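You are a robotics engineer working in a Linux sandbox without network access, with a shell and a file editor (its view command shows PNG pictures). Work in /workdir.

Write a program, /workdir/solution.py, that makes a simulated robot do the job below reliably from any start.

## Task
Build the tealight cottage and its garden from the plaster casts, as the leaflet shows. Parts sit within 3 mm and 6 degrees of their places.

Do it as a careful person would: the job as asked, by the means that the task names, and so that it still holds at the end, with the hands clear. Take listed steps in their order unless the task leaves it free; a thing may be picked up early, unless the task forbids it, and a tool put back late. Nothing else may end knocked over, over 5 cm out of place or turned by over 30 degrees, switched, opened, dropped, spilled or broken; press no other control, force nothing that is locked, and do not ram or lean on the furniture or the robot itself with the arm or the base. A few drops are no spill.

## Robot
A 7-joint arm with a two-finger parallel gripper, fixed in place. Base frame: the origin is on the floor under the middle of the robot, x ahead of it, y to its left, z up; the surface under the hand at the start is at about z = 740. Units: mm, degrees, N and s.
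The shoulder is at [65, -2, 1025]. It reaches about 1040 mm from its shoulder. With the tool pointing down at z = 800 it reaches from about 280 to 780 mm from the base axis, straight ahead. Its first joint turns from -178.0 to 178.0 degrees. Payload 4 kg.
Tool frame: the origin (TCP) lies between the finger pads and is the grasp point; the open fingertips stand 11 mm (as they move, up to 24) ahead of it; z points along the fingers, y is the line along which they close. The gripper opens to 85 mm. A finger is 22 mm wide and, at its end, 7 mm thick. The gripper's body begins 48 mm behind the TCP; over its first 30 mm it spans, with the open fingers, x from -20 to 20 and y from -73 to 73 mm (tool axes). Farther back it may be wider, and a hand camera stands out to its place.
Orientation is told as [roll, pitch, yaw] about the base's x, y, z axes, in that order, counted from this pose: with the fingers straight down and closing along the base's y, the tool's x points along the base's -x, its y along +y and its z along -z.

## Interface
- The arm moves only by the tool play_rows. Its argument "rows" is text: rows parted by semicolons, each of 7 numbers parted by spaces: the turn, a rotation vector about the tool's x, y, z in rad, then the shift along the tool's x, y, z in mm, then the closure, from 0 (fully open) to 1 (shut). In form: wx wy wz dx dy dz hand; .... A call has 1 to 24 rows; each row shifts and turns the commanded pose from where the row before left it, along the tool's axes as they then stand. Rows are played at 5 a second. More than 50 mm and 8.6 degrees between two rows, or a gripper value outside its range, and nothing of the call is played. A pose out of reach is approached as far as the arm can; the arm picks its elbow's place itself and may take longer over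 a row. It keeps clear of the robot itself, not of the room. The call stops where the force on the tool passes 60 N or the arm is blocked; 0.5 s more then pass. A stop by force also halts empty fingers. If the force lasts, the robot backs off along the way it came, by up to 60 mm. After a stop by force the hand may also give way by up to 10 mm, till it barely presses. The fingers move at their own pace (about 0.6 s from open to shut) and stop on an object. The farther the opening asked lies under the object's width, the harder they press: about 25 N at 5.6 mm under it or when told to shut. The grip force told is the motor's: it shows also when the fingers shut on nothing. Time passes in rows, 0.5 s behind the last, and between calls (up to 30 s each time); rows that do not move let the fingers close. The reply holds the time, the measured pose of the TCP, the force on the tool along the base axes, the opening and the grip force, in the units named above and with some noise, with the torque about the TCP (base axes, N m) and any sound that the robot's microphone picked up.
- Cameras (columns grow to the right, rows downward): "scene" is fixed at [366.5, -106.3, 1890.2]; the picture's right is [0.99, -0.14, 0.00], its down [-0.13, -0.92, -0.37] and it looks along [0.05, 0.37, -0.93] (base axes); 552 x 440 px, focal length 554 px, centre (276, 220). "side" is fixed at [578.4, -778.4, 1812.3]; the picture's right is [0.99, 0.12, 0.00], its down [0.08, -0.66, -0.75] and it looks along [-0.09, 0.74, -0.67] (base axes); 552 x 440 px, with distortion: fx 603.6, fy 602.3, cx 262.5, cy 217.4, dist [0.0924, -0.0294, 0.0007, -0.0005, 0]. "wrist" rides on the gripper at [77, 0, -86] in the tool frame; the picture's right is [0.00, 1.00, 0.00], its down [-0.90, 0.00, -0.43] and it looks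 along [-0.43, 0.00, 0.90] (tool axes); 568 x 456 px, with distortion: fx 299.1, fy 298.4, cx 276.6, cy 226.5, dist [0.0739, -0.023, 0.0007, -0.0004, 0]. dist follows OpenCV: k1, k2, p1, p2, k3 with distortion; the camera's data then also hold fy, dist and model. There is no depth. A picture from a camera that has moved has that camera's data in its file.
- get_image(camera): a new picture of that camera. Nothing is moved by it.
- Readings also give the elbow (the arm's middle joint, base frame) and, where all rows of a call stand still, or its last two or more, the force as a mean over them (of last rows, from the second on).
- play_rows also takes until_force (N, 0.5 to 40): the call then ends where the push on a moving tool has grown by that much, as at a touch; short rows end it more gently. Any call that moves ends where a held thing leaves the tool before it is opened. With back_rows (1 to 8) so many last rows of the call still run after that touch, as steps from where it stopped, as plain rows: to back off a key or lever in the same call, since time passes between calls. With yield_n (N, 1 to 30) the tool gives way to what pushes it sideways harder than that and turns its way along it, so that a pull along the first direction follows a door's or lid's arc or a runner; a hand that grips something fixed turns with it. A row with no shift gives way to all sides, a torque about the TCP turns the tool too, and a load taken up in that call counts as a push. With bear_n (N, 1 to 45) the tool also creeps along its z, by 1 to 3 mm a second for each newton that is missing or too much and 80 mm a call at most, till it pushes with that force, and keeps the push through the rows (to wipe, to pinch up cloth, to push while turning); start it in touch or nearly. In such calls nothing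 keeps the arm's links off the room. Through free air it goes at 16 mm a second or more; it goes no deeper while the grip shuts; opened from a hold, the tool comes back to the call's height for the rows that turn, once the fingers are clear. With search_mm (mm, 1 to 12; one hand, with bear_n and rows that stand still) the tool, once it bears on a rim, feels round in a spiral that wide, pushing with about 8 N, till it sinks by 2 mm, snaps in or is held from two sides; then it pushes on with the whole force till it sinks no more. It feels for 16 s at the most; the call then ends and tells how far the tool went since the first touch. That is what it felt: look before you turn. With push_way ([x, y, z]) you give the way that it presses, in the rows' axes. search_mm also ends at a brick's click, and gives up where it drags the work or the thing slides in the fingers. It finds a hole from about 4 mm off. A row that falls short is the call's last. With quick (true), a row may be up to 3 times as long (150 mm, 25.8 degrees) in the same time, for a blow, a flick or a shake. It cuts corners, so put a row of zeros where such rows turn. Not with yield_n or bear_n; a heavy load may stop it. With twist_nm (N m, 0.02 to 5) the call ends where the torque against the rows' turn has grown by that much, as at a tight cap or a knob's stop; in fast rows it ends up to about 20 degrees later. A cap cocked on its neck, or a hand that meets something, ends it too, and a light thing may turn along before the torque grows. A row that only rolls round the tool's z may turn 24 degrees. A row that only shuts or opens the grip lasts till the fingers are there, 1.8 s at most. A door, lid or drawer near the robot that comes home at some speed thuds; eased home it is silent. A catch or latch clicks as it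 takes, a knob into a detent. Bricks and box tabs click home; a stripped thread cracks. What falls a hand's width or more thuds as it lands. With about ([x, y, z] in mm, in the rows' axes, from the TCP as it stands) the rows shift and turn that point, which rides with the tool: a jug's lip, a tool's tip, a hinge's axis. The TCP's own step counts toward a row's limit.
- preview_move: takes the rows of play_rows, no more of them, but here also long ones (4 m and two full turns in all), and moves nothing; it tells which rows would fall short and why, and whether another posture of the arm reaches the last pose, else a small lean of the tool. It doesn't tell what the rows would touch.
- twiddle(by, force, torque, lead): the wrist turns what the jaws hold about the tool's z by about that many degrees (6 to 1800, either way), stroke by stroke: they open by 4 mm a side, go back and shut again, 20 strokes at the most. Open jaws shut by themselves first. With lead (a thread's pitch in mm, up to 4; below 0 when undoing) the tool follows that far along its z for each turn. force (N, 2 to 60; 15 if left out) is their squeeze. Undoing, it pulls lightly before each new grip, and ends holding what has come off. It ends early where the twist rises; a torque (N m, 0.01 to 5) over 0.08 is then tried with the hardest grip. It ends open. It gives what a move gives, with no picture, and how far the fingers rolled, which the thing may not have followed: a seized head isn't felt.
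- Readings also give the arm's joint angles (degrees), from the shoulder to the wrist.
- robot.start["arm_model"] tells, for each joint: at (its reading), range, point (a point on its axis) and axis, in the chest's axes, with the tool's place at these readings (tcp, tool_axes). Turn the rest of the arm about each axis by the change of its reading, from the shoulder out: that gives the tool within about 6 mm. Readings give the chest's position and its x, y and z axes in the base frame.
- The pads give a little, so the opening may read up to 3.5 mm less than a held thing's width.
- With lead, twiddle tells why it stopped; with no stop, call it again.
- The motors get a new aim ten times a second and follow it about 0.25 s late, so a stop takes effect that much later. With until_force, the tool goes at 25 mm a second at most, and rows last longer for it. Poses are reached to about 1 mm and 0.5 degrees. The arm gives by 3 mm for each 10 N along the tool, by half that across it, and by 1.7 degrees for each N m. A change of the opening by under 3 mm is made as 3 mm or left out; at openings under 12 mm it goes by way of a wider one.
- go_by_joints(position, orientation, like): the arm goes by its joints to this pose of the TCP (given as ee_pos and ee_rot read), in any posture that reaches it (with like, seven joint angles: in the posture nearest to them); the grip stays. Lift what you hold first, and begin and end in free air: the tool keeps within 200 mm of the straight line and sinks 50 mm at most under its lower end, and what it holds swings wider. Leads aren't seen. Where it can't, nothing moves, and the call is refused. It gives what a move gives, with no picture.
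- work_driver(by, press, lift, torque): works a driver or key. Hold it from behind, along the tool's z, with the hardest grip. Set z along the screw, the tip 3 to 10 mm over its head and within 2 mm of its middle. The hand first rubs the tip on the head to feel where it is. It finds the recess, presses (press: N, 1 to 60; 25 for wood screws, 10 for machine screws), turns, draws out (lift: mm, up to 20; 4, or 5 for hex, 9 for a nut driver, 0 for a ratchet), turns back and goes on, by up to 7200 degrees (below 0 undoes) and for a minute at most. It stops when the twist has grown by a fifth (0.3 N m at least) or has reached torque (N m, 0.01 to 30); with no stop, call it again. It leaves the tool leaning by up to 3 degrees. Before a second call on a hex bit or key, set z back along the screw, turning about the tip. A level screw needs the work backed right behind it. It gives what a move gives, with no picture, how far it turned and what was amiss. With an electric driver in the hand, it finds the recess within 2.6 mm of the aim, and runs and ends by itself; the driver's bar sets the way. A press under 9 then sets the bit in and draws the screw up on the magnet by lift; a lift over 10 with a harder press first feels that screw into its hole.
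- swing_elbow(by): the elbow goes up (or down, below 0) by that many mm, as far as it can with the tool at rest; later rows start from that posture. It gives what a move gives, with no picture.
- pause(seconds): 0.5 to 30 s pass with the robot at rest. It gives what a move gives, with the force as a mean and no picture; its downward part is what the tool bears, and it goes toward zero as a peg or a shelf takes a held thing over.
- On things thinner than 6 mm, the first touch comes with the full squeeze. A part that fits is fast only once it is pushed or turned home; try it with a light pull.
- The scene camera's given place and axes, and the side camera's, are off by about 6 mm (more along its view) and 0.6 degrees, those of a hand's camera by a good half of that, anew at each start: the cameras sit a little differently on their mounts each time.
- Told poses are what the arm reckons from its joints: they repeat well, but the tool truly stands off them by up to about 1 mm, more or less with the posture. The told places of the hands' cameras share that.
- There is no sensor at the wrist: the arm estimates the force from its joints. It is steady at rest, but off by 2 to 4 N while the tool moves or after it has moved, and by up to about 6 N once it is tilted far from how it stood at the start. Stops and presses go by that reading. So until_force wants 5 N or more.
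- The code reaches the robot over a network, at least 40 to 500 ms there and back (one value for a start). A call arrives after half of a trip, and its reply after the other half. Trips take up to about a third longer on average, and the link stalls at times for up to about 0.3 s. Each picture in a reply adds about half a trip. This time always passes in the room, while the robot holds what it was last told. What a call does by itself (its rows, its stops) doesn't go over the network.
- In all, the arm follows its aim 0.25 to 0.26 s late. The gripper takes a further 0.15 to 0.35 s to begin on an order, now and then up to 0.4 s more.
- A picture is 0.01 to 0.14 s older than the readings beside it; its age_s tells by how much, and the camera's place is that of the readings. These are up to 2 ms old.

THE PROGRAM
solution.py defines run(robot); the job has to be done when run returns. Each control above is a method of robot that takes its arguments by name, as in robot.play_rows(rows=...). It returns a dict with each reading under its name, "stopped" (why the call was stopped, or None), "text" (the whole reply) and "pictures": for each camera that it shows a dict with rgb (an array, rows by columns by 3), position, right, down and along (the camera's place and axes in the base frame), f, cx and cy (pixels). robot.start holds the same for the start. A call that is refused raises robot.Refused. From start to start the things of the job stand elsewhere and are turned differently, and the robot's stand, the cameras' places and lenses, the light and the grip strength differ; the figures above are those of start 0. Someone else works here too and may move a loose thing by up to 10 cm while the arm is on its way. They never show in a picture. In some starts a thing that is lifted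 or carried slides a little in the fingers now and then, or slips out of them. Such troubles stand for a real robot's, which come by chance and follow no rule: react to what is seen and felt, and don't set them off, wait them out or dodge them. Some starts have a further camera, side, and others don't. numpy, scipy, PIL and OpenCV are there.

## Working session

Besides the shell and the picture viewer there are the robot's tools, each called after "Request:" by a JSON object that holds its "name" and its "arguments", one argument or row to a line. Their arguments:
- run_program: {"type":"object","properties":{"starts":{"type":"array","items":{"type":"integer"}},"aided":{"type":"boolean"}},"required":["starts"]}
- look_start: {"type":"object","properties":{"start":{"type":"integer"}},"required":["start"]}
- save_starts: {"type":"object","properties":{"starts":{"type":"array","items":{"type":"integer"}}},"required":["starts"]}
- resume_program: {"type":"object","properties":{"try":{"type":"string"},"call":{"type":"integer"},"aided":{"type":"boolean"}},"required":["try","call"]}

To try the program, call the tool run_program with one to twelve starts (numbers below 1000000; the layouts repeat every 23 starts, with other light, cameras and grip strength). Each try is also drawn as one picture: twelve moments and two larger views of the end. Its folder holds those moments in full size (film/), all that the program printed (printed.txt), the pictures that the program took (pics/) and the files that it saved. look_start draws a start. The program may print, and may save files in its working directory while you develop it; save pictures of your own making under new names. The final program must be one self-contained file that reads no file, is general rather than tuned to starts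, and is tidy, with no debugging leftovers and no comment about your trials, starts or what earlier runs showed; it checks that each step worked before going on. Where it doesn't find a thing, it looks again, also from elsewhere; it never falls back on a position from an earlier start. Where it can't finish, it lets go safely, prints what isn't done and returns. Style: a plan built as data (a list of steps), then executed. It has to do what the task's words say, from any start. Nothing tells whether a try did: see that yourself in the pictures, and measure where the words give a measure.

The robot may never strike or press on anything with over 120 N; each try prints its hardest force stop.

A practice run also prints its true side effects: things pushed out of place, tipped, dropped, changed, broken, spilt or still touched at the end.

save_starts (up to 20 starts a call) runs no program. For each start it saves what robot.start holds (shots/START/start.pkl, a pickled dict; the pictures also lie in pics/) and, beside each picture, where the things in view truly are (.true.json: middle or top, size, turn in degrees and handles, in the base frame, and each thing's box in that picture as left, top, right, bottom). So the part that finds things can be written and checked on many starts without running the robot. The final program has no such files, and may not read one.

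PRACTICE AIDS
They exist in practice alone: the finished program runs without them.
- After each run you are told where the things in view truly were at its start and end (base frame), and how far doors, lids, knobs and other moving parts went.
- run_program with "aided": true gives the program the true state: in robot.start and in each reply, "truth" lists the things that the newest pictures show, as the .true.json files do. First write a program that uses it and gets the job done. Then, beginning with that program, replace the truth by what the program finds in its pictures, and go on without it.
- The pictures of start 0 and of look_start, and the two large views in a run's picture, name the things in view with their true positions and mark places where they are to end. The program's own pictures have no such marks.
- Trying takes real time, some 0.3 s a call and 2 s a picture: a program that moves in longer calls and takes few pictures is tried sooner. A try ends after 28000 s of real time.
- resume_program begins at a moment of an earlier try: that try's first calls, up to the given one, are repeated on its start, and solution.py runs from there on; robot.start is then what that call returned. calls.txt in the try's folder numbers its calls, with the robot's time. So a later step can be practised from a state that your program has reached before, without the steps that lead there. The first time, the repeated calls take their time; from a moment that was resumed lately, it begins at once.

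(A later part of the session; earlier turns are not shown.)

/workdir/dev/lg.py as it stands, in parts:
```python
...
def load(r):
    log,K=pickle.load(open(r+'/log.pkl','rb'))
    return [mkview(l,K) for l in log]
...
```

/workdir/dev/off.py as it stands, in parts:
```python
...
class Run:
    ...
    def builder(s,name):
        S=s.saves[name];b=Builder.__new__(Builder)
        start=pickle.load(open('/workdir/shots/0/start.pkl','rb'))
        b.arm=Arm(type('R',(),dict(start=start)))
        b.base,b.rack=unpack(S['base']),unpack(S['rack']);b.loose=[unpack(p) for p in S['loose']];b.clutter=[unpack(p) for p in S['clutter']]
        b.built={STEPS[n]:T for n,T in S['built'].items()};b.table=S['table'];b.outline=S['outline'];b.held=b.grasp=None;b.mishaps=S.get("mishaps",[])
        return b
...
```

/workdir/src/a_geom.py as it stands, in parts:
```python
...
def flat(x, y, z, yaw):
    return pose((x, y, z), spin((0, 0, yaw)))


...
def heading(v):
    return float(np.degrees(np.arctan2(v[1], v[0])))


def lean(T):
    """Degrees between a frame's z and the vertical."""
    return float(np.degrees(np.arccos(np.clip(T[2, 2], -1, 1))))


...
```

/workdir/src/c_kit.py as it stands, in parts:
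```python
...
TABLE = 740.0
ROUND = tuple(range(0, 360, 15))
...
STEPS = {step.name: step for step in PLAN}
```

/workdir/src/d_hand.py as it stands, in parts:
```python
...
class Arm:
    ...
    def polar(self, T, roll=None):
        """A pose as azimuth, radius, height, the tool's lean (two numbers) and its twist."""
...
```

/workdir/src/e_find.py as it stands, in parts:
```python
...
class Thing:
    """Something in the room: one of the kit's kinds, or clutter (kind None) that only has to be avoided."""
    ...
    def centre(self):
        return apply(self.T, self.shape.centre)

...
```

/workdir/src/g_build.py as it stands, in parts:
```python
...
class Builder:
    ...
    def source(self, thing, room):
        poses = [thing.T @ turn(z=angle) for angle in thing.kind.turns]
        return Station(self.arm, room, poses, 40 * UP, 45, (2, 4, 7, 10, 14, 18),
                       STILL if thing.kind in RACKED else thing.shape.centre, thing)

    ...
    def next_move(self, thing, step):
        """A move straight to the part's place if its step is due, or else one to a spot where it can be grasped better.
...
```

```bash
cd /workdir && sed -n 1,330p src/g_build.py
```

```text
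# ---------------------------------------------------------------- building

SURVEY_HEIGHT = 1050.0
SURVEY_RINGS = [[(350, 30), (640, 20)], [(420, 23), (700, 17)], [(380, 26), (540, 22), (680, 19)]]
FARTHEST = 940.0
ATTEMPTS = 8
GATE = 1.5
TOUCH = 6.0
EASY_MOVE, HARDEST_MOVE, REGRASP_COST = 3.3, 9.3, 1.2


class Held(Thing):
    """A part in the hand. Its pose is in the tool's frame; `was` is the part as it stood before."""

    def __init__(self, was, grasp, T, taken_at):
        super().__init__(was.kind, T)
        self.was, self.grasp, self.first, self.taken_at = was, grasp, T, taken_at

    @property
    def steady(self):
        """Whether it has neither slid far nor swung between the pads."""
        contact = shift(*self.grasp.contact)
        moved = offset(contact, self.T @ inv(self.first) @ contact)
        return np.linalg.norm(moved[:3]) < 9 and abs(moved[4]) < 2.7


class Unsteady(Trouble):
    """The part is still in the hand, but has to be grasped anew."""


class Cramped(Trouble):
    """The hand has no room to grasp a part."""


class Lost(Trouble):
    """A thing is not where it was last seen."""

    def __init__(self, thing):
        super().__init__(f"the {thing.kind.name} is not where it was", thing)


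class Builder:
    """Keeps track of what stands where, and carries out the steps of the plan."""

    def __init__(self, robot):
        self.robot, self.arm = robot, Arm(robot)
        self.outline = table_outline(View(robot.start["pictures"]["scene"]))
        self.rings = itertools.cycle(SURVEY_RINGS)
        self.calibrated = False
        self.base = self.rack = self.table = None
        self.loose, self.clutter, self.mishaps = [], [], []
        self.built = {}
        self.held = None

    # What stands where. Built parts are kept in the base's frame and the held part in the tool's.

    def standing(self):
        return {step.name: Thing(step.kind, self.base.T @ T) for step, T in self.built.items()}

    def things(self, without=None):
        fixed = [thing for thing in (self.base, self.rack) if thing]
        return [t for t in fixed + list(self.standing().values()) + self.loose + self.clutter if t is not without]

    def room(self, without=None):
        return Room([TABLE_TOP] + self.things(without))

    def bodies(self, views, without=None):
        """What may hide edges in these pictures."""
        carried = [(self.held.shape, views[-1].tool @ self.held.T)] if self.held and without is not self.held else []
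        return carried + [t.body for t in self.things(without) if t.kind and not (without and np.allclose(t.T, without.T))]

    def undone(self):
        return [step for step in PLAN if step not in self.built]

    def missing(self):
        """The kinds of the parts that are still needed but have not been found."""
        return list((Counter(step.kind for step in self.undone()) - Counter(thing.kind for thing in self.loose)).elements())

    def riders(self):
        return [(hand_shape(int(self.arm.opening)), np.eye(4))] + ([self.held.body] if self.held else [])

    # Getting about and looking

    def travel(self, goal):
        if self.arm.twisted:
            self.rise()
        self.arm.move(route(self.arm, goal, self.riders(), self.room(), 0.6 if self.held else 1.0), rest=2)
        self.arm.raise_elbow()

    def rise(self):
        arm = self.arm
        arm.raise_elbow()
        stopped = arm.play(line(arm.pose, arm.within_reach(shift(z=SURVEY_HEIGHT - arm.pose[2, 3]) @ arm.pose)), rest=1)
        if stopped or arm.twisted:
            arm.unwind()

    def look_at(self, point, distance, earlier=()):
        """Takes a picture of a point, from a direction unlike those of the earlier pictures."""
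        arm, room, options = self.arm, self.room(), []
        azimuth, now = heading(point - arm.shoulder), arm.polar(arm.pose, arm.roll)[5]
        for side, tilt, twist in itertools.product((0, -20, 20), range(-60, 11, 10), range(-135, 136, 45)):
            T = arm.from_polar([azimuth, 0, 0, side, tilt, twist])
            sight = (T @ CAMERA_MOUNT)[:3, :3] @ unit([0, -0.1, 1])
            T = shift(*(point - distance * sight - (T @ CAMERA_MOUNT)[:3, 3])) @ T
            slant = np.degrees(np.arccos(-sight[2]))
            alike = sum(np.exp(-(np.linalg.norm(sight - unit(point - view.eye)) / 0.45) ** 2) for view in earlier)
            options.append((arm.strain(T) + ((slant - 20) / 18) ** 2 + 3 * alike + abs(side) / 60 + abs(twist - now) / 250, T))
        options = [T for cost, T in sorted(options, key=lambda option: option[0]) if np.isfinite(cost)]
        for height, T in itertools.product((60, 150), options):
            if not room.hides(T, [point + height * UP]) and clear_way([T], self.riders(), room, TRAVEL_GAP):
                self.travel(T)
                return arm.look()
        if distance < 350:
            return self.look_at(point, distance + 50, earlier)
        raise Trouble("there is no place to look from")

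    def look_round(self, point, distance, count):
        views = []
        for _ in range(count):
            views.append(self.look_at(point, distance, views))
        return views

    def sweep(self):
        """Pictures from above the whole table, taken along rings round the robot; other rings each time."""
        arm, views = self.arm, []
        self.rise()
        arm.jaws(WIDEST)
        for radius, step in next(self.rings):
            stops = [arm.from_polar([azimuth, radius, SURVEY_HEIGHT, 0, -25.5, 0]) for azimuth in range(96, -97, -step)]
            stops = [T for T in stops if cv2.pointPolygonTest(self.outline, (T @ CAMERA_MOUNT)[:2, 3].tolist(), True) > -90]
            if stops and np.linalg.norm((stops[-1] - arm.pose)[:3, 3]) < np.linalg.norm((stops[0] - arm.pose)[:3, 3]):
                stops.reverse()
            for T in stops:
                for _ in range(2):
                    if arm.twisted:
                        arm.unwind()
                    if not arm.play(arm.arc(arm.pose, T, arm.roll), rest=2):
                        break
                arm.raise_elbow()
                views.append(arm.look())
        return views

    def survey(self):
        """Lists all that stands on the table, and looks again while something is missing."""
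        for _ in range(3):
            try:
                views = self.sweep()
                self.table = table_tint(views)
                self.place_base(views)
                self.take_stock(views)
                return
            except Trouble as trouble:
                print(f"Looking again: {trouble}.")
        if not self.calibrated:
            raise Trouble("the base was not found")

    def place_base(self, views):
        """Finds the base. The first time, it also calibrates the hand camera on it."""
        if self.calibrated and self.base_shows([most_central(views, self.base.centre)]):
            return
        chart = Chart(views, self.table)
        found = chart.find([BASE])
        if not found:
            raise Trouble("the base was not found")
        guesses = [found[0].T, found[0].T @ BASE.twins[0]]
        self.base = Thing(BASE, max(guesses, key=lambda T: T[:3, 0] @ (self.base or found[0]).T[:3, 0]))
        self.rack, self.loose, self.clutter = None, [], chart.leaflet(self.arm.shoulder) + chart.clutter()
        if self.calibrated:
            return self.pin_down(self.base, self.look_round(self.base.centre, 300, 3))
        azimuth, radius = self.arm.polar(self.base.T)[:2]
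        near = []
        for twist in (-135, -45, 45, 135):
            self.travel(self.arm.from_polar([azimuth, min(radius, 640), TABLE + 130, 0, 0, twist]))
            near.append(self.arm.look())
        near.append(self.look_at(self.base.centre, 230, near))
        support, T, correction = calibrate(views, near, self.base.T)
        trace("calibrated", round(support, 2), offset(np.eye(4), correction).round(2))
        if support < 0.75:
            raise Lost(self.base)
        self.base.T, self.arm.correction, self.calibrated = T, correction, True
        for view in views:
            view.T = view.told @ correction

    def take_stock(self, views):
        """Finds the rack, the parts that are still needed, and the clutter. Walls always take a close look."""
        chart = Chart(views, self.table)
        for thing in [self.base, *self.standing().values()]:
            chart.explain(thing)
        leaflet = chart.leaflet(self.arm.shoulder)
        self.rack, self.loose = next(iter(chart.find([RACK])), None), []
        self.clutter = leaflet + chart.clutter()
        if self.rack and set(self.missing()) & set(RACKED):
            close = self.look_round(self.rack.centre + 20 * UP, 270, 3)
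            self.rack.T = locate(RACK, self.rack.T, close, [5, 5, 0, 0, 0, 4], reaches=(10, 6, 4, 2, 2)).T
            self.enlist(racked_parts(self.rack, close, self.missing()), chart)
        self.loose += chart.find([kind for kind in self.missing() if not kind.shutters], self.credible)
        self.clutter = leaflet + chart.clutter()
        if self.missing():
            self.find_strays(chart, leaflet)
            self.clutter = leaflet + chart.clutter()
        trace("stock", len(self.clutter), [(t.kind.name, *t.centre[:2].round(), round(lean(t.T))) for t in self.loose])
        if self.missing():
            raise Trouble("no " + ", ".join(kind.name for kind in self.missing()) + " in sight")

    def enlist(self, things, chart):
        """Notes loose parts. If there is a window wall too many, the one seen first is the door wall with its door hidden."""
        for thing in things:
            self.loose.append(thing)
            chart.explain(thing)
        walls = [thing for thing in self.loose if thing.kind is WINDOW_WALL]
        if len(walls) > sum(step.kind is WINDOW_WALL for step in self.undone()):
            walls[0].kind = DOOR_WALL

    def credible(self, thing):
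        """Whether a part that seems to stand somewhere is within reach, and has not misled before."""
        return self.arm.polar(thing.T)[1] < FARTHEST and all(np.linalg.norm(thing.centre - place) > 8 for place in self.mishaps)

    def find_strays(self, chart, leaflet):
        """Looks closely for missing parts, which may have fallen in any pose: in the place that is next to be
        filled, where things went wrong, and wherever the table is covered by something of their colour."""
        def apart(a, b):
            return np.linalg.norm((a - b)[:2])

        step, searched = self.undone()[0], []
        seat = Thing(step.kind, self.base.T @ step.place)
        if step.kind in self.missing() and self.sits(step, self.look_round(seat.centre, 230, 3), 0.6):
            self.built[step] = step.place
        patches = [place for place in chart.patches_like(self.missing()) if apart(place, self.arm.shoulder) < FARTHEST]
        patches.sort(key=lambda place: apart(place, (self.mishaps or [seat.centre])[-1]))
        for place in self.mishaps[-1:] + patches[:4] + self.mishaps[-2:-5:-1]:
            if self.missing() and all(apart(place, other) > 50 for other in searched):
                searched.append(place)
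                with contextlib.suppress(Trouble):
                    self.search(place, chart, leaflet)

    def search(self, place, chart, leaflet):
        views = self.look_round(np.r_[place[:2], TABLE + 20], 230, 4)
        for kind in self.missing():
            thing = find_fallen(kind, place, views, leaflet + [t for t in self.things() if t.kind], self.table, self.outline)
            if thing:
                self.enlist([thing], chart)

    def pin_down(self, thing, views):
        """Refines a loose part's pose. Returns whether that pose clearly beats those that look like it."""
        kind, others = thing.kind, self.bodies(views, thing)
        corners, sigmas = kind.shape.corners, [5, 5, *thing.leeway, 8]
        bottom = apply(thing.T, corners)[:, 2].min()
        guesses = [shift(z=bottom - apply(T, corners)[:, 2].min()) @ T for T in lookalikes(kind, thing.T)]
        step = np.degrees(3.5 / np.linalg.norm((apply(thing.T, corners) - thing.centre)[:, :2], axis=1).max())
        yaws = [0] if len(views) > 1 or kind.turns is ROUND and lean(thing.T) < 1 else step * np.arange(-2, 3)
        for reaches in ((7, 4, 2.5, 2), (14, 10, 7, 4, 2.5, 2)):
            fits = [surest(locate(kind, about(thing.centre, yaw * UP) @ T, views, sigmas, others, reaches) for yaw in yaws)
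                    for T in guesses]
            best = surest(fits)
            other = locate(kind, lengthwise(kind, best.T, views, others, 2 * reaches[0]), views, sigmas, others, (3, 2, 2))
            best = other if other.support > best.support + 0.08 else best
            trace("pin", kind.name, round(best.support, 2), np.round([f.evidence for f in fits]), offset(thing.T, best.T).round(1), show=(views[-1], kind.shape, best.T, others))
            if best.support > 0.6:
                thing.T = best.T
                return lead(fits) > 8 and best.support > 0.68
        raise Lost(thing)

    def examine(self, thing, views):
        """Pins a part down, with further pictures from elsewhere while it is unclear."""
        while len(views) < 4:
            with contextlib.suppress(Lost):
                if self.pin_down(thing, views):
                    return
            views.append(self.look_at(thing.centre, 200, views))
        self.pin_down(thing, views)

    # Choosing what to do

    def source(self, thing, room):
        poses = [thing.T @ turn(z=angle) for angle in thing.kind.turns]
        return Station(self.arm, room, poses, 40 * UP, 45, (2, 4, 7, 10, 14, 18),
                       STILL if thing.kind in RACKED else thing.shape.centre, thing)

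    def target(self, step, room):
        place = self.base.T @ step.place
        poses = [place @ turn(z=angle) for angle in step.kind.turns]
        return Station(self.arm, room, poses, (step.depth + 15) * place[:3, :3] @ step.way, 25, (1.5, 3, 4.5, 6, 8))

    def free_spot(self, thing, room):
        """A bare spot on the table within easy reach, as near to a thing as may be."""
        azimuth, options = self.arm.polar(thing.T)[0], []
        for turned, radius in itertools.product(range(-90, 91, 4), range(380, 641, 20)):
            spot = self.arm.from_polar([azimuth + turned, radius, TABLE, 0, 0, 0])[:3, 3]
            free = min([cv2.pointPolygonTest(self.outline, spot[:2].tolist(), True)]
                       + [-cv2.pointPolygonTest(foot, spot[:2].tolist(), True) for foot in room.feet])
            short = max(thing.shape.radius + 55 - free, 0)
            options.append((short / 10 + np.linalg.norm(spot - thing.centre) / 250 + abs(radius - 520) / 150, tuple(spot)))
        return shift(*min(options)[1])

    def free_slots(self, kind):
        """The poses in which a part of this kind could stand in the rack."""
        slots = [self.rack.T @ slot for slot in SLOTS] if self.rack and kind in RACKED else []
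        return [T @ turn(z=angle) for T in slots for angle in kind.turns
                if all(np.linalg.norm((thing.centre - T[:3, 3])[:2]) > 25 for thing in self.loose)]

    def next_move(self, thing, step):
        """A move straight to the part's place if its step is due, or else one to a spot where it can be grasped better.

        A fallen part that can't be stood upright in one move is first brought into another of its rests.
        """
        kind, room = thing.kind, self.room(thing)
        source, target = self.source(thing, room), self.target(step, room)
        direct = best_move(kind, source, target, HARDEST_MOVE) if step is self.undone()[0] else None
        best = (direct.cost if direct else 2 * HARDEST_MOVE, direct, True)
        if best[0] < EASY_MOVE:
            return best
        spot, stops = self.free_spot(thing, room), []
        for rest in (*kind.rests, kind.shape.lying(thing.T)):
            for yaw in range(0, 360, 360 if kind.turns is ROUND and lean(rest) < 1 else 45):
                bench = self.source(Thing(kind, spot @ turn(z=yaw) @ rest), room)
                onward = best_move(kind, bench, target, min(best[0] - REGRASP_COST, HARDEST_MOVE))
                first = onward and best_move(kind, source, bench, min(best[0] - REGRASP_COST - onward.cost, HARDEST_MOVE))
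                stops += list(bench.poses) if onward else []
                if first:
                    best = (first.cost + onward.cost + REGRASP_COST, first, False)
            if best[1] or not stops:
                break
            target = Station(self.arm, room, stops, 40 * UP, 45)
        return best

    # Taking and setting

    def hover(self, thing, tool, farthest=120):
        """The tool drawn back from a grasp till it is above the part."""
        rise = thing.top + 12 - apply(tool, hand_shape(40).corners)[:, 2].min()
```

```bash
cd /workdir && sed -n '331,$p' src/g_build.py
```

```text
        return self.arm.within_reach(tool @ shift(z=-np.clip(rise / -tool[2, 2], 35, farthest)))

    def take(self, thing, step):
        """Looks closely at a part, grasps and lifts it. Returns the move that it was grasped for."""
        arm, views = self.arm, []
        for _ in range(6):
            _, move, final = self.next_move(thing, step)
            if not move:
                raise Cramped("no grasp suits it", thing)
            above = self.hover(thing, move.source @ move.grasp.tool)
            if views and np.linalg.norm(offset(arm.pose, above)) < 14:
                break
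            if abs(arm.opening - move.grasp.opening) > 3:
                arm.jaws(move.grasp.opening)
            self.travel(above)
            views.append(arm.look())
            self.examine(thing, views)
        else:
            raise Lost(thing)
        grasp, tool = move.grasp, move.source @ move.grasp.tool
        thing.T = likest(thing.kind, thing.T, move.source)
        trace("grasp", final, round(move.cost, 1), grasp.width, "lean", round(180 - lean(tool)), round(180 - lean(move.target @ grasp.tool)), "tips", round(lean(move.source)), round(lean(move.target)))
        if abs(arm.opening - grasp.opening) > 3:
            arm.jaws(grasp.opening)
        arm.move(line(arm.pose, self.hover(thing, tool)), rest=0)
        arm.move(line(arm.pose, tool, 5), until_force=TOUCH + 3)
        if np.linalg.norm(offset(tool, arm.pose)[:3]) > 0.8:
            arm.move([arm.nearest(tool, [grasp.contact], [1], tool[:3, 2])])
        views.append(arm.look())
        support, T, _ = locate(thing.kind, thing.T, views[-1:], [1, 1, *thing.leeway, 1], self.bodies(views, thing), (4, 2.5, 2))
        trace("between", round(support, 2), offset(thing.T, T).round(2), offset(tool, arm.pose).round(2), show=(views[-1], thing.shape, T, ()))
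        if support < 0.4:
            raise Lost(thing)
        inside = inv(arm.pose) @ T
        arm.grip(grasp.width)
        trace("opening", arm.opening, arm.squeeze, arm.force)
        if not arm.holds(grasp.width):
            raise Trouble("the fingers did not close on it as expected", thing)
        slip = offset(np.eye(4), inside @ grasp.tool) * (1, 0, 1, 0, 1, 0)
        self.loose.remove(thing)
        self.held = Held(thing, grasp, nudge(slip) @ inv(grasp.tool), arm.pose)
        arm.move(line(arm.pose, shift(z=30) @ arm.pose, 10), rest=2)
        self.check_hold(arm.look())
        return move, final

    def check_hold(self, view):
        """Measures how the part sits between the fingers, and returns its pose in the tool's frame."""
        held, others, readings = self.held, self.bodies([view], self.held), []
        if not self.arm.carries:
            raise Trouble("the part has slipped out of the fingers")
        downs = [0] + [np.degrees(np.arctan2(-T[2, 0], -T[2, 2])) for T in (held.taken_at, view.tool)]
        for doubt, (merit, slip) in zip((0, 0.14, 0.27), slips(view, held.shape, held.T, held.grasp.contact, downs, others)):
            support, T, _ = locate(held.kind, view.tool @ slip @ held.T, [view], [0.3, 0.3, 0.2, 0.3, 0.2, 0.3], others,
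                                   (4, 2.5, 2, 2), view.tool @ shift(*held.grasp.contact))
            readings.append((merit + support - doubt, support, slip, T))
            if readings[-1][0] > 1.1:
                break
        _, support, slip, T = max(readings, key=lambda reading: reading[0])
        trace("hold" if np.allclose(slip, np.eye(4)) else "hold SLID", round(support, 2), np.round([r[0] for r in readings], 2), offset(np.eye(4), slip)[::2].round(1), offset(view.tool @ slip @ held.T, T), show=(view, held.shape, T, others))
        if support > 0.38:
            held.T = slip @ held.T
            if held.steady and self.arm.holds(held.grasp.width):
                return inv(view.tool) @ T
        raise Unsteady("it has shifted in the fingers")

    def base_shows(self, views):
        """Whether the base shows where it was last seen; if so, its pose is brought up to date."""
        others, fits = self.bodies(views, self.base), []
        for x, y in lattice((0, -2, 2), (0, -2, 2)):
            fits.append(locate(BASE, self.base.T @ shift(x, y), views, [2, 2, 0.7, 0.15, 0.15, 1], others, (6, 3, 2, 2)))
            if fits[-1].support > 0.8:
                break
        support, T, _ = surest(fits)
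        trace("base", round(support, 2), offset(self.base.T, T).round(2))
        if support > 0.5:
            self.base.T = T
        return support > 0.5

    def sight(self, step, turned):
        """Looks at the held part and its place. Returns the tool's pose that seats it."""
        view = self.arm.look()
        hold = self.check_hold(view)
        if not self.base_shows([view]):
            raise Lost(self.base)
        place = self.base.T @ step.place
        if step.guides:
            tops, moves = [], []
            for name in step.guides:
                guide = self.standing()[name]
                T = locate(guide.kind, guide.T, [view], [0.4, 0.4, 0.1, 0.2, 0.2, 0.7], self.bodies([view], guide), (3, 2, 2)).T
                top = (0, 0, guide.shape.corners[:, 2].max() - 7)
                nominal = apply(self.base.T @ STEPS[name].place, top)
                tops.append(nominal)
                moves.append((apply(T, top) - nominal) * (1, 1, 0))
                trace("guide", name, 0, (moves[-1] @ self.base.T[:3, :3]).round(2), show=(view, guide.shape, T, self.bodies([view], guide)))
            between = tops[-1] - tops[0]
            yaw = wrap(heading(between + moves[-1] - moves[0]) - heading(between))
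            place = shift(*np.mean(moves, axis=0)) @ pose(place[:3, 3], spin((0, 0, yaw)) @ place[:3, :3])
        return place @ turned @ inv(hold)

    def insert(self, step, move):
        """Carries the held part to its place and lets it down into it."""
        arm, way = self.arm, (self.base.T @ step.place)[:3, :3] @ step.way
        turned = inv(self.base.T @ step.place) @ move.target
        self.travel(shift(*way * (step.depth + 15)) @ move.target @ inv(self.held.T))
        corners = step.kind.shape.corners
        low, high = corners[corners[:, 2] < 1].min(0), corners[corners[:, 2] < 1].max(0)
        outline = [(x, y, z) for z in (0, step.depth) for x in (low[0], high[0]) for y in (low[1], high[1])]
        tipped = np.tan(np.radians(lean(turned)))
        weights, drop = np.repeat([1, 0.15], 4), max(step.depth - 2 / max(tipped, 0.01), 0)
        near_enough = drop + np.clip(step.depth - 4.5, 1.5, 7)
        for attempt in range(4):
            for looks in range(6):
                seat, points = self.sight(step, turned), apply(self.held.T, outline)
                gate = shift(*way * (step.depth + GATE)) @ seat
                miss = (apply(arm.pose, points[:4]) - apply(gate, points[:4])).mean(0)
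                trace("miss", (miss @ self.base.T[:3, :3]).round(2), offset(gate, arm.pose)[3:].round(2), "stray %.2f" % stray(arm.pose, gate, points, weights, way))
                aim = arm.nearest(gate, points, weights, way)
                now, best = (stray(T, gate, points, weights, way) for T in (arm.pose, aim))
                if abs(miss @ way) < 1.1 and now < max(best + 0.06, 0.2 + 0.03 * looks):
                    break
                arm.move(line(arm.pose, shift(*way * 2) @ aim, 6) + [shift(*way) @ aim, aim], rest=2)
            start, left = arm.pose, (arm.pose[:3, 3] - seat[:3, 3]) @ way - max(drop, 0.4)
            depths = sorted({*np.arange(1, min(left, 5.5)), *np.arange(8, left - 6, 4),
                             *np.arange(left, max(left - 4.5, 5.5), -1), left})
            arm.play([shift(*-way * depth) @ start for depth in depths], rest=1, until_force=TOUCH)
            miss = (apply(arm.pose, points[:4]) - apply(seat, points[:4])).mean(0)
            trace("pressed", "-", arm.force, miss @ self.base.T[:3, :3], "depth", step.depth)
            if attempt and miss @ way > max(near_enough, step.depth - 4):
                arm.play([], rest=2, bear_n=TOUCH, search_mm=2, push_way=(-way @ arm.pose[:3, :3]).tolist())
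                miss = (apply(arm.pose, points[:4]) - apply(seat, points[:4])).mean(0)
                trace("felt", "-", arm.force, miss @ self.base.T[:3, :3], "depth", step.depth)
            if miss @ way < near_enough:
                return
            arm.move(line(arm.pose, shift(*way * (step.depth + GATE + 2 - miss @ way)) @ arm.pose, 6), rest=2)
        raise Trouble("it does not go in")

    def set_down(self, target):
        """Stands the held part on the table or in a slot of the rack."""
        arm, kind = self.arm, self.held.kind
        self.travel(shift(z=28) @ target @ inv(self.held.T))
        with contextlib.suppress(Unsteady):
            self.check_hold(arm.look())
        for aside in (0, 1, -1, 0) if kind in RACKED else (0,):
            tool = target @ shift(y=aside) @ inv(self.held.T)
            arm.move(line(arm.pose, shift(z=26) @ tool, 6))
            arm.play([shift(z=z) @ tool for z in np.r_[24:4:-2, 4:-2.5:-0.7]], rest=1, until_force=TOUCH)
            trace("down", (arm.pose - tool)[:3, 3], arm.force)
            if arm.pose[2, 3] < tool[2, 3] + 7:
                break
        self.let_go()
        return Thing(kind, target)

    def put_back(self):
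        """Sets the held part down where it was taken, or else wherever the hand has room."""
        arm, held, room = self.arm, self.held, self.room()
        kind, part = held.kind, Thing(held.kind, arm.pose @ held.T)
        grasp = Grasp(kind, inv(held.T), held.grasp.width, held.grasp.contact)

        def suiting(poses):
            return Station(arm, room, poses, 40 * UP, 45).suit(grasp)[1] if poses else None

        origin = held.taken_at @ held.first
        if not self.base.underlies(held.was.centre) and suiting([origin]) is not None:
            self.set_down(origin)
            return held.was
        spot = self.free_spot(part, room)
        poses = [spot @ turn(z=yaw) @ rest for rest in kind.rests for yaw in range(0, 360, 30)]
        as_held = pose(spot[:3, 3] - apply(pose(rotation=part.T[:3, :3]), kind.shape.corners).min(0) * UP, part.T[:3, :3])
        suited = (T for T in map(suiting, (self.free_slots(kind), poses[:12], poses)) if T is not None)
        return self.set_down(next(suited, as_held))

    def let_go(self):
        """Opens the hand and draws it back."""
        arm = self.arm
        thing = Thing(self.held.kind, arm.pose @ self.held.T)
        arm.jaws(self.held.grasp.opening)
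        self.held = None
        arm.move(line(arm.pose, self.hover(thing, arm.pose, 70), 15), rest=2)

    def sits(self, step, views, least_support=0.45):
        """Whether a part shows in its place. If it shows beside it or turned wrongly, it counts as loose again."""
        place = Thing(step.kind, self.base.T @ step.place)
        others = self.bodies(views, place)
        while True:
            fits = [locate(step.kind, T, views, [1.5, 1.5, 1.5, 1.5, 1.5, 2], others, (5, 3, 2, 2))
                    for T in lookalikes(step.kind, place.T)]
            if len(views) > 2 or surest(fits).support > 0.55 and lead(fits) > (6 if surest(fits) is fits[0] else 12):
                break
            views = views + [self.look_at(place.centre, 200, views)]
        support, T, _ = surest(fits)
        miss = offset(place.T, T)
        trace("verify", step.name, round(support, 2), miss.round(2), np.round([f.evidence for f in fits]), show=(views[-1], place.shape, T, others))
        if support > least_support and np.linalg.norm(miss[:3]) < 2.5 and np.linalg.norm(miss[3:]) < 5:
            return True
        if support > 0.6:
            self.loose.append(Thing(step.kind, T))
        return False

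    def pick(self, step):
        """The loose part that is easiest to use for a step. One that lies on the base comes first,
        and one that has given trouble last."""
        def effort(thing):
            troubles = sum(np.linalg.norm(thing.centre - place) < 15 for place in self.mishaps)
            return self.next_move(thing, step)[0] + HARDEST_MOVE * (troubles - self.base.underlies(thing.centre))

        parts = [thing for thing in self.loose if thing.kind is step.kind]
        return min(parts, key=effort) if len(parts) > 1 else parts[0]

    def make_room(self, thing, step):
        """Frees a part that can't be grasped: stands a neighbour that is in the way elsewhere,
        or else pushes the part, or one that lies against it, toward open space."""
        later = {later.kind: later for later in self.undone()[1:]}
        neighbours = sorted(self.loose, key=lambda other: np.linalg.norm(other.centre - thing.centre))[1:4]
        for other in neighbours:
            self.loose.remove(other)
            in_the_way = other.kind in later and self.next_move(thing, step)[1]
            self.loose.append(other)
            if in_the_way and self.next_move(other, later[other.kind])[1]:
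                trace("ROOM", other.kind.name)
                move, _ = self.take(other, later[other.kind])
                return self.loose.append(self.set_down(move.target))
        for other in [thing] + [other for other in neighbours if Room([other]).gap(*thing.body) < 3]:
            stroke = best_push(self.arm, other, self.room(other), self.outline)
            if stroke:
                return self.push(other, *stroke)

    def push(self, thing, start, end):
        arm = self.arm
        trace("PUSH", start[:3, 3].round(), end[:3, 3].round())
        arm.jaws(0)
        self.travel(self.hover(thing, start))
        arm.move(line(arm.pose, start, 5), until_force=TOUCH)
        arm.play(line(start, end, 4), rest=1, until_force=TOUCH)
        arm.move(line(arm.pose, self.hover(thing, arm.pose), 10))

    def carry_out(self, step):
        for _ in range(9):
            try:
                move, final = self.take(self.pick(step), step)
                if not final:
                    self.loose.append(self.set_down(move.target))
                    continue
                self.insert(step, move)
            except Unsteady as trouble:
                print(f"{step.name}: {trouble}.")
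                trace("UNSTEADY")
                self.loose.append(self.put_back())
                continue
            except Cramped as trouble:
                self.make_room(trouble.thing, step)
                raise
            self.let_go()
            views, known = [self.arm.look()], len(self.loose)
            if not self.base_shows(views):
                raise Lost(self.base)
            if self.sits(step, views):
                self.built[step] = step.place
                return
            if len(self.loose) == known:
                break
        raise Trouble("it does not sit in its place")

    def free_hand(self):
        """Sets down whatever the hand still holds, and leaves it open."""
        arm = self.arm
        arm.play([], rest=3)
        if self.held and arm.carries:
            arm.play(line(arm.pose, shift(z=30) @ arm.pose, 10))
            with contextlib.suppress(Trouble):
                self.put_back()
        if self.held and arm.carries:
            arm.play(line(arm.pose, shift(z=TABLE - arm.pose[2, 3]) @ arm.pose, 5), until_force=TOUCH)
        self.held = None
        arm.jaws(min(arm.opening + JAW_PLAY, WIDEST))

    def see_through(self, step):
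        """Carries out a step; after a mishap it takes stock anew and tries again."""
        for attempt in range(ATTEMPTS):
            try:
                if attempt:
                    self.free_hand()
                    self.survey()
                if step in self.built:
                    return
                if any(thing.kind is step.kind for thing in self.loose):
                    return self.carry_out(step)
                if attempt:
                    break
            except (Trouble, self.robot.Refused) as trouble:
                print(f"{step.name}: {trouble}.")
                thing = getattr(trouble, "thing", None)
                self.mishaps.append(thing.centre if thing else self.arm.pose[:3, 3])
                trace("TROUBLE", trouble)
        raise Trouble(f"the {step.name} could not be set")

    def inspect(self):
        """Looks the cottage over. Returns the steps whose parts show to be out of place, and counts them as undone.

        The outermost parts tell of those that they cover and rest on.
        """
        views = self.look_round(self.base.centre + 50 * UP, 280, 4)
        if not self.base_shows(views):
            self.survey()
            views = self.look_round(self.base.centre + 50 * UP, 280, 4)
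        faulty = []
        for step, thing in zip(list(self.built), self.standing().values()):
            shown = sum(view.edges_of(*thing.body, self.bodies([view], thing))[3].sum() for view in views)
            trace("shown", step.name, round(shown))
            if step.kind in OUTERMOST and shown > 40 and not self.sits(step, views):
                faulty.append(step)
                self.mishaps.append(thing.centre + 20 * UP)
        for step in faulty:
            del self.built[step]
        return faulty

    def retire(self):
        """Frees the hand and lifts it clear of the work."""
        for action in (self.free_hand, self.rise):
            with contextlib.suppress(Trouble, self.robot.Refused):
                action()


def most_central(views, point):
    return min(views, key=lambda view: np.linalg.norm(view.project(point) - view.size * (0.5, 0.4)))


def surest(sightings):
    return max(sightings, key=lambda sighting: sighting.evidence)


def lead(sightings):
    """By how much evidence the surest sighting beats the next."""
    return -np.diff(sorted([-np.inf] + [sighting.evidence for sighting in sightings], reverse=True))[0]


def likest(kind, T, other):
    """Of the poses in which a part looks the same, the one nearest to another pose."""
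    return min((T @ turn(z=angle) for angle in kind.turns), key=lambda same: np.linalg.norm(offset(same, other)[3:]))


def run(robot):
    builder = Builder(robot)
    try:
        builder.arm.gauge_strength()
        builder.survey()
        for step in PLAN:
            builder.see_through(step)
        for step in builder.inspect():
            builder.see_through(step)
    except (Trouble, robot.Refused) as trouble:
        print(f"Stopping: {trouble}.")
    builder.retire()
    undone = [step.name for step in builder.undone()]
    print("Not done: " + ", ".join(undone) + "." if undone else "The cottage and its garden are built.")
```

```bash
cd /workdir && ls runs | tail -30; cat runs/037_start57/printed.txt; cat runs/037_start48/printed.txt; ls runs/037_start57; cat dev/off.py; cat dev/x11.py
```

```text
035_start109
035_start110
035_start111
035_start112
035_start113
035_start114
035_start115
036_start109
036_start113
036_start115
036_start116
036_start117
036_start118
037_start48
037_start49
037_start50
037_start51
037_start52
037_start53
037_start54
037_start55
037_start56
037_start57
037_start58
037_start59
038_start48
038_start49
038_start57
039_start48
040_start48
ridge: the ridge is not where it was.
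ridge: no grasp suits it.
ridge: no grasp suits it.
ridge: no grasp suits it.
ridge: no grasp suits it.
ridge: no grasp suits it.
ridge: no grasp suits it.
ridge: no grasp suits it.
Stopping: the ridge could not be set.
Not done: ridge, back slab, front slab, left chimney pot, right chimney pot, left fence, right fence, left fir, right fir.
ridge: the arm stopped: stopped in row 7: the held thing left the tool; the commanded pose is now the measured one.
ridge: the ridge is not where it was.
ridge: no grasp suits it.
ridge: no grasp suits it.
ridge: no grasp suits it.
ridge: no grasp suits it.
ridge: no grasp suits it.
ridge: no grasp suits it.
Stopping: the ridge could not be set.
Not done: ridge, back slab, front slab, left chimney pot, right chimney pot, left fence, right fence, left fir, right fir.
calls.txt
film
film.png
pics
printed.txt
solution.py
import pickle,numpy as np,sys,glob,time,os
exec('\n'.join(open(f).read() for f in sorted(glob.glob('/workdir/src/*.py'))))
np.set_printoptions(precision=2,suppress=True,linewidth=200,legacy='1.25')
PARTS = [TEALIGHT, POST, GABLE, RIDGE, SLAB, POT, FIR] + RACKED
KINDS={k.name:k for k in PARTS+[BASE,RACK]}
def unpack(p): return p and (Thing(KINDS[p[0]],p[1]) if p[0] else Thing(None,p[1],Shape([Solid(p[2])])))
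class Run:
    def __init__(s,r):
        s.d=r if os.path.isdir(r) else glob.glob('/workdir/runs/%s*'%r)[0]
        s.log,s.K=pickle.load(open(s.d+'/log.pkl','rb'));s.shows,s.corr=pickle.load(open(s.d+'/shows.pkl','rb'))
        s.saves=pickle.load(open(s.d+'/saves.pkl','rb'))
        s.tools=[l[2]@inv(CAMERA_MOUNT) for l in s.log]
    def view(s,i):
        _,rgb,told,op=s.log[i]
        p=dict(s.K,rgb=cv2.imdecode(rgb,1),position=told[:3,3],right=told[:3,0],down=told[:3,1],along=told[:3,2])
        v=View(p,s.corr);v.tool=s.tools[i];v.opening=op;v.screens=[(finger_screen(int(round(op))),v.tool)];return v
    def sweeps(s):
        hi=[abs(T[2,3]-1050)<3 and abs(180-lean(T)-25.5)<2 for T in s.tools];out=[]
        for k,g in itertools.groupby(range(len(hi)),lambda i:hi[i]):
            g=list(g)
            if k and len(g)>4: out.append(g)
        return out
    def builder(s,name):
        S=s.saves[name];b=Builder.__new__(Builder)
        start=pickle.load(open('/workdir/shots/0/start.pkl','rb'))
        b.arm=Arm(type('R',(),dict(start=start)))
        b.base,b.rack=unpack(S['base']),unpack(S['rack']);b.loose=[unpack(p) for p in S['loose']];b.clutter=[unpack(p) for p in S['clutter']]
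        b.built={STEPS[n]:T for n,T in S['built'].items()};b.table=S['table'];b.outline=S['outline'];b.held=b.grasp=None;b.mishaps=S.get("mishaps",[])
        return b
def tile(ims,n,f='/workdir/view/a.png'):
    rows=[]
    for i in range(0,len(ims),n):
        q=ims[i:i+n];h=max(x.shape[0] for x in q);rows.append(np.hstack([cv2.copyMakeBorder(x,0,h-x.shape[0],0,2,0) for x in q]))
    w=max(x.shape[1] for x in rows)
    cv2.imwrite(f,np.vstack([cv2.copyMakeBorder(x,0,2,0,w-x.shape[1],0) for x in rows]))
def chart_im(ch,things=()):
    im=np.zeros(ch.bare.shape+(3,),'uint8');im[(np.array(ch.layers)>0).any(0)]=(90,90,90);im[ch.bare]=(120,70,30)
    for th in things:
        for s in th.shape.material: cv2.polylines(im,[cv2.convexHull(ch.cells(apply(th.T,s.points)).round().astype('int32'))],True,(0,255,255) if th.kind else (0,0,255))
    x,y,w,h=cv2.boundingRect(ch.top);return im[y:y+h,x:x+w][::-1]
exec(open('/workdir/dev/off.py').read())
for r,n in (('035_start115','T0'),('035_start115','T2'),('035_start115','T4'),('033_start21','T2'),('033_start21','T5')):
  b=Run(r).builder(n)
  for t in b.loose:
    if t.kind in (SIDE_WALL,WINDOW_WALL) and lean(t.T)>3:
        t0=time.time();s=best_push(b.arm,t,b.room(t),b.outline)
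        print(r,n,t.kind.name,apply(inv(b.rack.T),t.centre).round(),s and [apply(inv(b.rack.T),T[:3,3]).round() for T in s],round(time.time()-t0,1))
```

```bash
cd /workdir && ls runs/037_start57/film runs/037_start48/film | head -40; ls runs/037_start57/pics | tail -3; ls runs/037_start57/pics | wc -l; tail -5 runs/037_start57/calls.txt | cut -c1-200; python3 - <<'E'
exec(open('/workdir/dev/off.py').read())
for r in ('038_start57','038_start48'):
    R=Run(r);print(list(R.saves))
    b=R.builder('ridge')
    print(b.arm.shoulder,b.arm.upper,b.arm.fore,b.arm.wrist)
    for t in b.loose+[b.base,b.rack]: print(t.kind.name,t.centre.round(),round(heading(t.T[:3,0])),b.arm.polar(t.T)[:2].round())
    print(b.outline.reshape(-1,2))
E
```

```text
runs/037_start48/film:
00_0s.png
01_56s.png
02_100s.png
03_180s.png
04_288s.png
05_401s.png
06_614s.png
07_807s.png
08_1005s.png
09_1235s.png
10_1446s.png
11_1770s.png

runs/037_start57/film:
00_0s.png
01_54s.png
02_91s.png
03_165s.png
04_271s.png
05_422s.png
06_588s.png
07_812s.png
08_1018s.png
09_1259s.png
10_1492s.png
11_1806s.png
811_wrist.png
815_wrist.json
815_wrist.png
518
751 1769.3 s get_image
752 1800.9 s play_rows
753 1801.9 s play_rows
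754 1802.9 s play_rows
755 1806.1 s play_rows
['tealight', 'front left post', 'front right post', 'back right post', 'back left post', 'window wall', 'T0', 'left wall', 'right wall', 'door wall', 'left gable', 'right gable', 'ridge', 'back slab', 'front slab', 'left chimney pot', 'right chimney pot', 'left fence', 'right fence', 'left fir', 'right fir']
[  60.1    0.1 1024.8] 420.705062959789 314.4731626069227 309.5007269781446
fence [235. 458. 764.] 131 [ 69. 490.]
fence [205. 431. 764.] 131 [ 71. 455.]
chimney pot [639.  -7. 752.] 90 [ -1. 579.]
ridge [817. 187. 746.] 146 [ 14. 779.]
slab [615. 163. 754.] 132 [ 16. 578.]
slab [519. 111. 754.] 111 [ 14. 472.]
chimney pot [679. 197. 752.] 90 [ 18. 649.]
fir [677. 331. 770.] 90 [ 28. 700.]
fir [715. 239. 770.] 90 [ 20. 697.]
base [427. 324. 748.] 150 [ 41. 490.]
rack [280. 497. 750.] 131 [ 66. 544.]
[[1063.9   471.11]
 [1060.56  477.59]
 [1054.59  484.58]
 [1038.27  502.38]
 [ 567.05  971.25]
 [ 549.86  988.34]
 [ 492.61 1044.66]
 [ 482.38 1053.66]
 [ 395.34 1102.12]
 [ 366.3  1107.57]
 [ 351.77 1110.3 ]
 [ 223.9   984.37]
 [ 203.84  964.54]
 [ 163.88  922.23]
 [ 159.86  913.14]
 [  79.51  489.53]
 [  77.88  476.28]
 [ 109.73  443.43]
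 [ 358.56  192.78]
 [ 437.94  113.19]
 [ 589.67  -38.96]
 [ 702.39 -151.37]
 [ 718.72 -167.14]
 [ 752.12 -173.41]
 [ 765.21 -169.53]
 [ 825.73 -109.77]
 [ 946.42   10.66]
 [ 983.71  114.7 ]
 [1034.53  256.49]
 [1037.21  263.97]
 [1039.19  276.96]]
['tealight', 'front left post', 'front right post', 'back right post', 'back left post', 'window wall', 'left wall', 'right wall', 'door wall', 'left gable', 'right gable', 'ridge', 'back slab', 'front slab', 'left chimney pot', 'right chimney pot', 'left fence', 'right fence', 'left fir', 'right fir']
[  60.1    0.1 1024.8] 420.705062959789 314.4731626069227 309.5007269781446
fence [434. 155. 764.] 85 [ 23. 405.]
fence [395. 159. 764.] 85 [ 25. 370.]
ridge [ 614. -512.  746.] 60 [-43. 755.]
chimney pot [ 608. -170.  752.] 90 [-17. 574.]
fir [ 700. -126.  770.] 90 [-11. 652.]
chimney pot [ 506. -484.  752.] 90 [-47. 658.]
slab [ 398. -378.  754.] 50 [-48. 507.]
slab [ 578. -328.  754.] 48 [-32. 613.]
fir [ 730. -294.  770.] 90 [-24. 732.]
base [481. -56. 748.] -93 [ -8. 424.]
rack [494. 150. 750.] 85 [ 19. 459.]
[[1038.36 -591.5 ]
 [1038.06 -495.02]
 [1035.31  231.64]
 [1033.59  244.5 ]
 [1030.14  270.21]
 [1026.69  295.92]
 [ 998.77  504.17]
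 [ 995.32  529.88]
 [ 993.6   542.74]
 [ 990.47  547.7 ]
 [ 915.55  550.02]
 [ 441.25  548.78]
 [ 395.77  548.45]
 [ 346.92  547.91]
 [ 335.43  547.13]
 [ 332.67  524.38]
 [ 331.52  467.82]
 [ 331.    428.18]
 [ 330.69  277.79]
 [ 330.67  212.31]
 [ 330.69  -74.  ]
 [ 331.46 -368.63]
 [ 332.42 -554.8 ]
 [ 333.15 -627.73]
 [ 336.97 -656.19]
 [ 343.21 -657.78]
 [ 376.43 -659.38]
 [ 913.75 -660.66]
 [ 926.43 -657.72]
 [ 934.02 -655.97]
 [1004.12 -639.75]
 [1036.23 -632.32]
 [1037.65 -605.1 ]]
```

View /workdir/runs/037_start57/film.png

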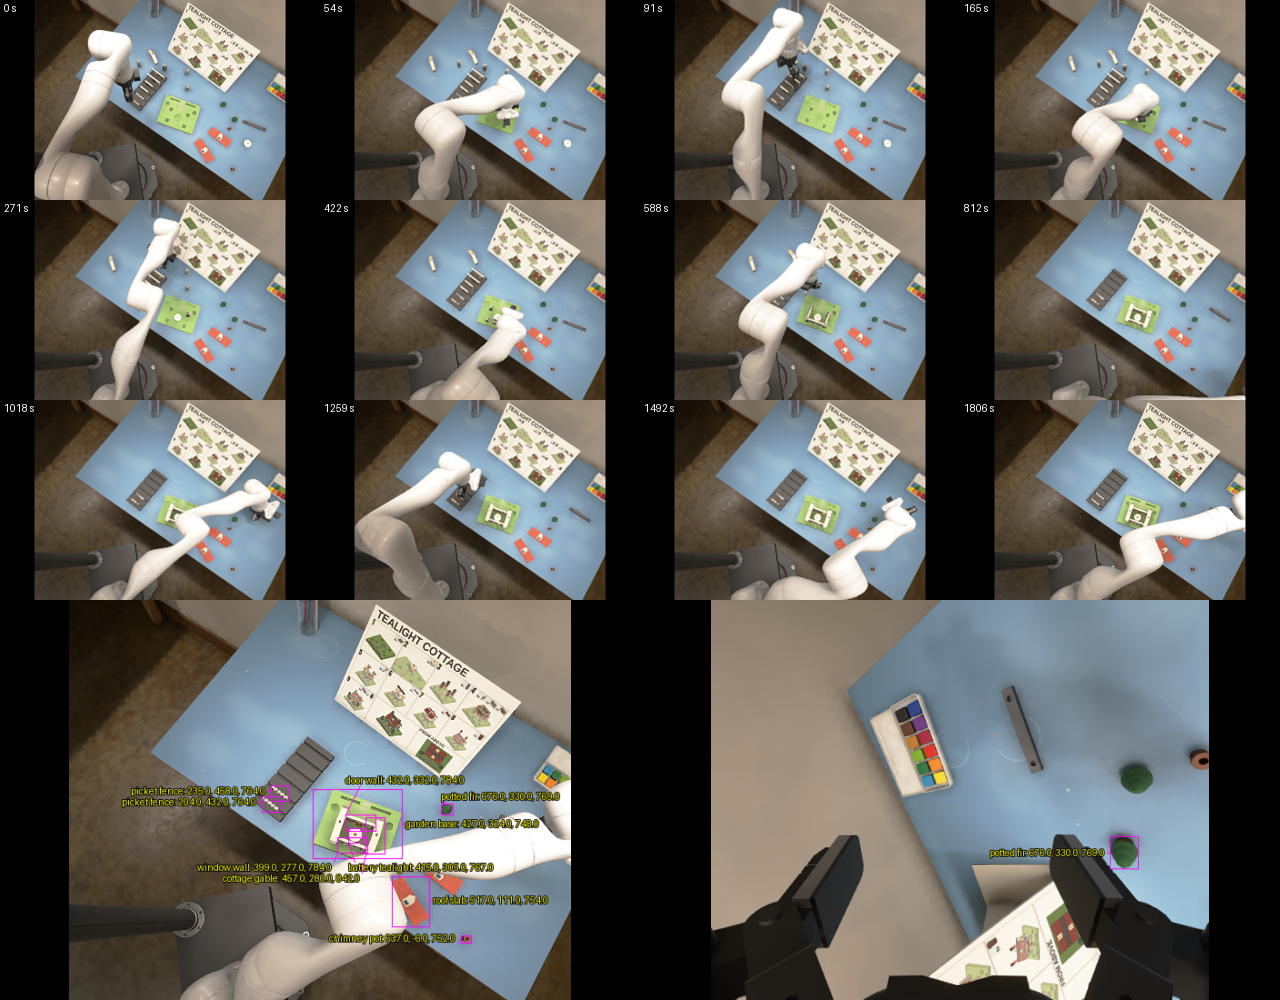

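```bash
cd /workdir && cat > dev/x20.py <<'E'
exec(open('/workdir/dev/off.py').read())
R=Run('038_start57')
names=sys.argv[1:] or ['tealight','front left post','left gable','ridge','back slab','left chimney pot','left fir']
for name in names:
    b=R.builder(name);step=STEPS[name];kind=step.kind
    b.clutter=[]
    print(name)
    for r in (780,820,850,880,910):
        row=[]
        for yaw in ((0,) if kind.turns is ROUND else (0,25,45,65,90)):
            T=flat(60+r*np.cos(0.15),r*np.sin(0.15),TABLE,yaw+8.6)
            t=Thing(kind,T);b.loose=[t];t0=time.time()
            c,m,f=b.next_move(t,step)
            row.append('%4.1f%s L%2d t%2d'%(c,'D' if f else 'R',180-lean(m.source@m.grasp.tool),lean(m.source)) if m else '     --      ')
        print(r,' | '.join(row),flush=True)
E
time python3 dev/x20.py; python3 - <<'E'
import glob,json,numpy as np,pickle,collections
far=collections.defaultdict(list)
for d in sorted(glob.glob('/workdir/shots/*')):
    try:s=int(d.split('/')[-1])
    except: continue
    if s>22: continue
    seen={}
    for f in glob.glob(d+'/**/*.true.json',recursive=True):
        j=json.load(open(f))
        print(str(j)[:300]) if s==0 else None
        break
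E
```

```text
tealight
780  3.0D L19 t 0
820  3.3D L20 t 0
850  4.2D L30 t 0
880  4.9D L30 t 0
910  6.4D L40 t 0
front left post
780  1.3D L20 t 0 |  1.3D L20 t 0 |  1.5D L20 t 0 |  2.3D L10 t 0 |  1.7D L10 t 0
820  1.7D L20 t 0 |  2.1D L20 t 0 |  2.7D L30 t 0 |  2.7R L30 t 0 |  3.0D L19 t 0
850  2.5D L30 t 0 |  2.7D L30 t 0 |  4.0R L40 t 0 |  3.0R L30 t 0 |  2.7R L30 t 0
880  3.1D L30 t 0 |  3.4R L40 t 0 |  5.2R L50 t 0 |  3.4R L40 t 0 |  3.3R L30 t 0
910  3.7R L40 t 0 |  4.5R L40 t 0 |  8.8R L55 t 7 |  4.4R L40 t 0 |  3.7R L40 t 0
left gable
780  3.7D L19 t 0 |  3.1D L30 t 0 |  1.4D L19 t 0 |  1.5D L10 t 0 |  1.3D L10 t 0
820  4.1D L20 t 0 |  4.5D L20 t 0 |  2.7D L30 t 0 |  2.3D L30 t 0 |  2.5D L19 t 0
850  4.8D L30 t 0 |  5.0D L30 t 0 |  4.0R L40 t 0 |  2.6D L30 t 0 |  2.7R L30 t 0
880  5.4D L30 t 0 |  6.0R L40 t 0 |  5.2R L50 t 0 |  3.4R L40 t 0 |  3.2R L30 t 0
910  6.2R L40 t 0 |  7.0R L40 t 0 |  8.9D L44 t18 |  4.2R L40 t 0 |  3.9R L40 t 0
ridge
780  3.0D L10 t 0 |  3.1D L19 t 0 |  3.3D L19 t 0 |  5.2D L30 t 0 |  6.6D L10 t10
820  3.3D L20 t 0 |  3.7D L20 t 0 |  4.8D L30 t 0 |      --       |      --      
850  4.4D L30 t 0 |  4.5D L30 t 0 |  6.6D L40 t 0 |      --       |      --      
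880  4.8D L30 t 0 |  6.1D L40 t 0 |  9.8R L50 t 0 |      --       |      --      
910  6.5D L40 t 0 |  7.0D L40 t 0 |      --       |      --       |      --      
back slab
780  7.0R L20 t 0 |  3.3D L30 t 0 |  2.4D L30 t 0 |  2.5D L30 t 0 |  3.6D L19 t 0
820  7.2R L20 t 0 |  7.4D L43 t 7 |  2.7D L40 t 0 |  2.6D L30 t 0 |  3.0D L30 t 0
850  8.4R L30 t 0 |  8.4R L30 t 0 |  3.4D L40 t 0 |  3.0D L30 t 0 |  2.9D L30 t 0
880  9.0R L30 t 0 |  9.7R L40 t 0 |  4.6D L50 t 0 |  2.8D L40 t 0 |  3.6D L30 t 0
910 10.3R L40 t 0 | 10.8R L40 t 0 |      --       |  4.0D L40 t 0 |  4.1D L40 t 0
left chimney pot
780  1.1D L19 t 0
820  1.4D L20 t 0
850  2.2D L30 t 0
880  2.7D L30 t 0
910  3.9D L40 t 0
left fir
780  1.6D L20 t 0
820  1.8D L19 t 0
850  2.5D L30 t 0
880  3.0D L30 t 0
910  4.4D L40 t 0
{'time_s': 0.0, 'things': [{'name': 'garden base', 'centre': [398.0, 271.0, 748.0], 'size': [200.0, 162.0, 16.0], 'yaw': -106.0, 'tilt': 0, 'foot_top_z': [740.0, 756.0], 'box': [102, 243, 250, 360]}, {'name': 'battery tealight', 'centre': [620.0, 233.0, 757.0], 'size': [38.0, 38.0, 34.0], 'yaw': -88
real	3m25.256s
user	3m50.278s
sys	0m1.246s
```

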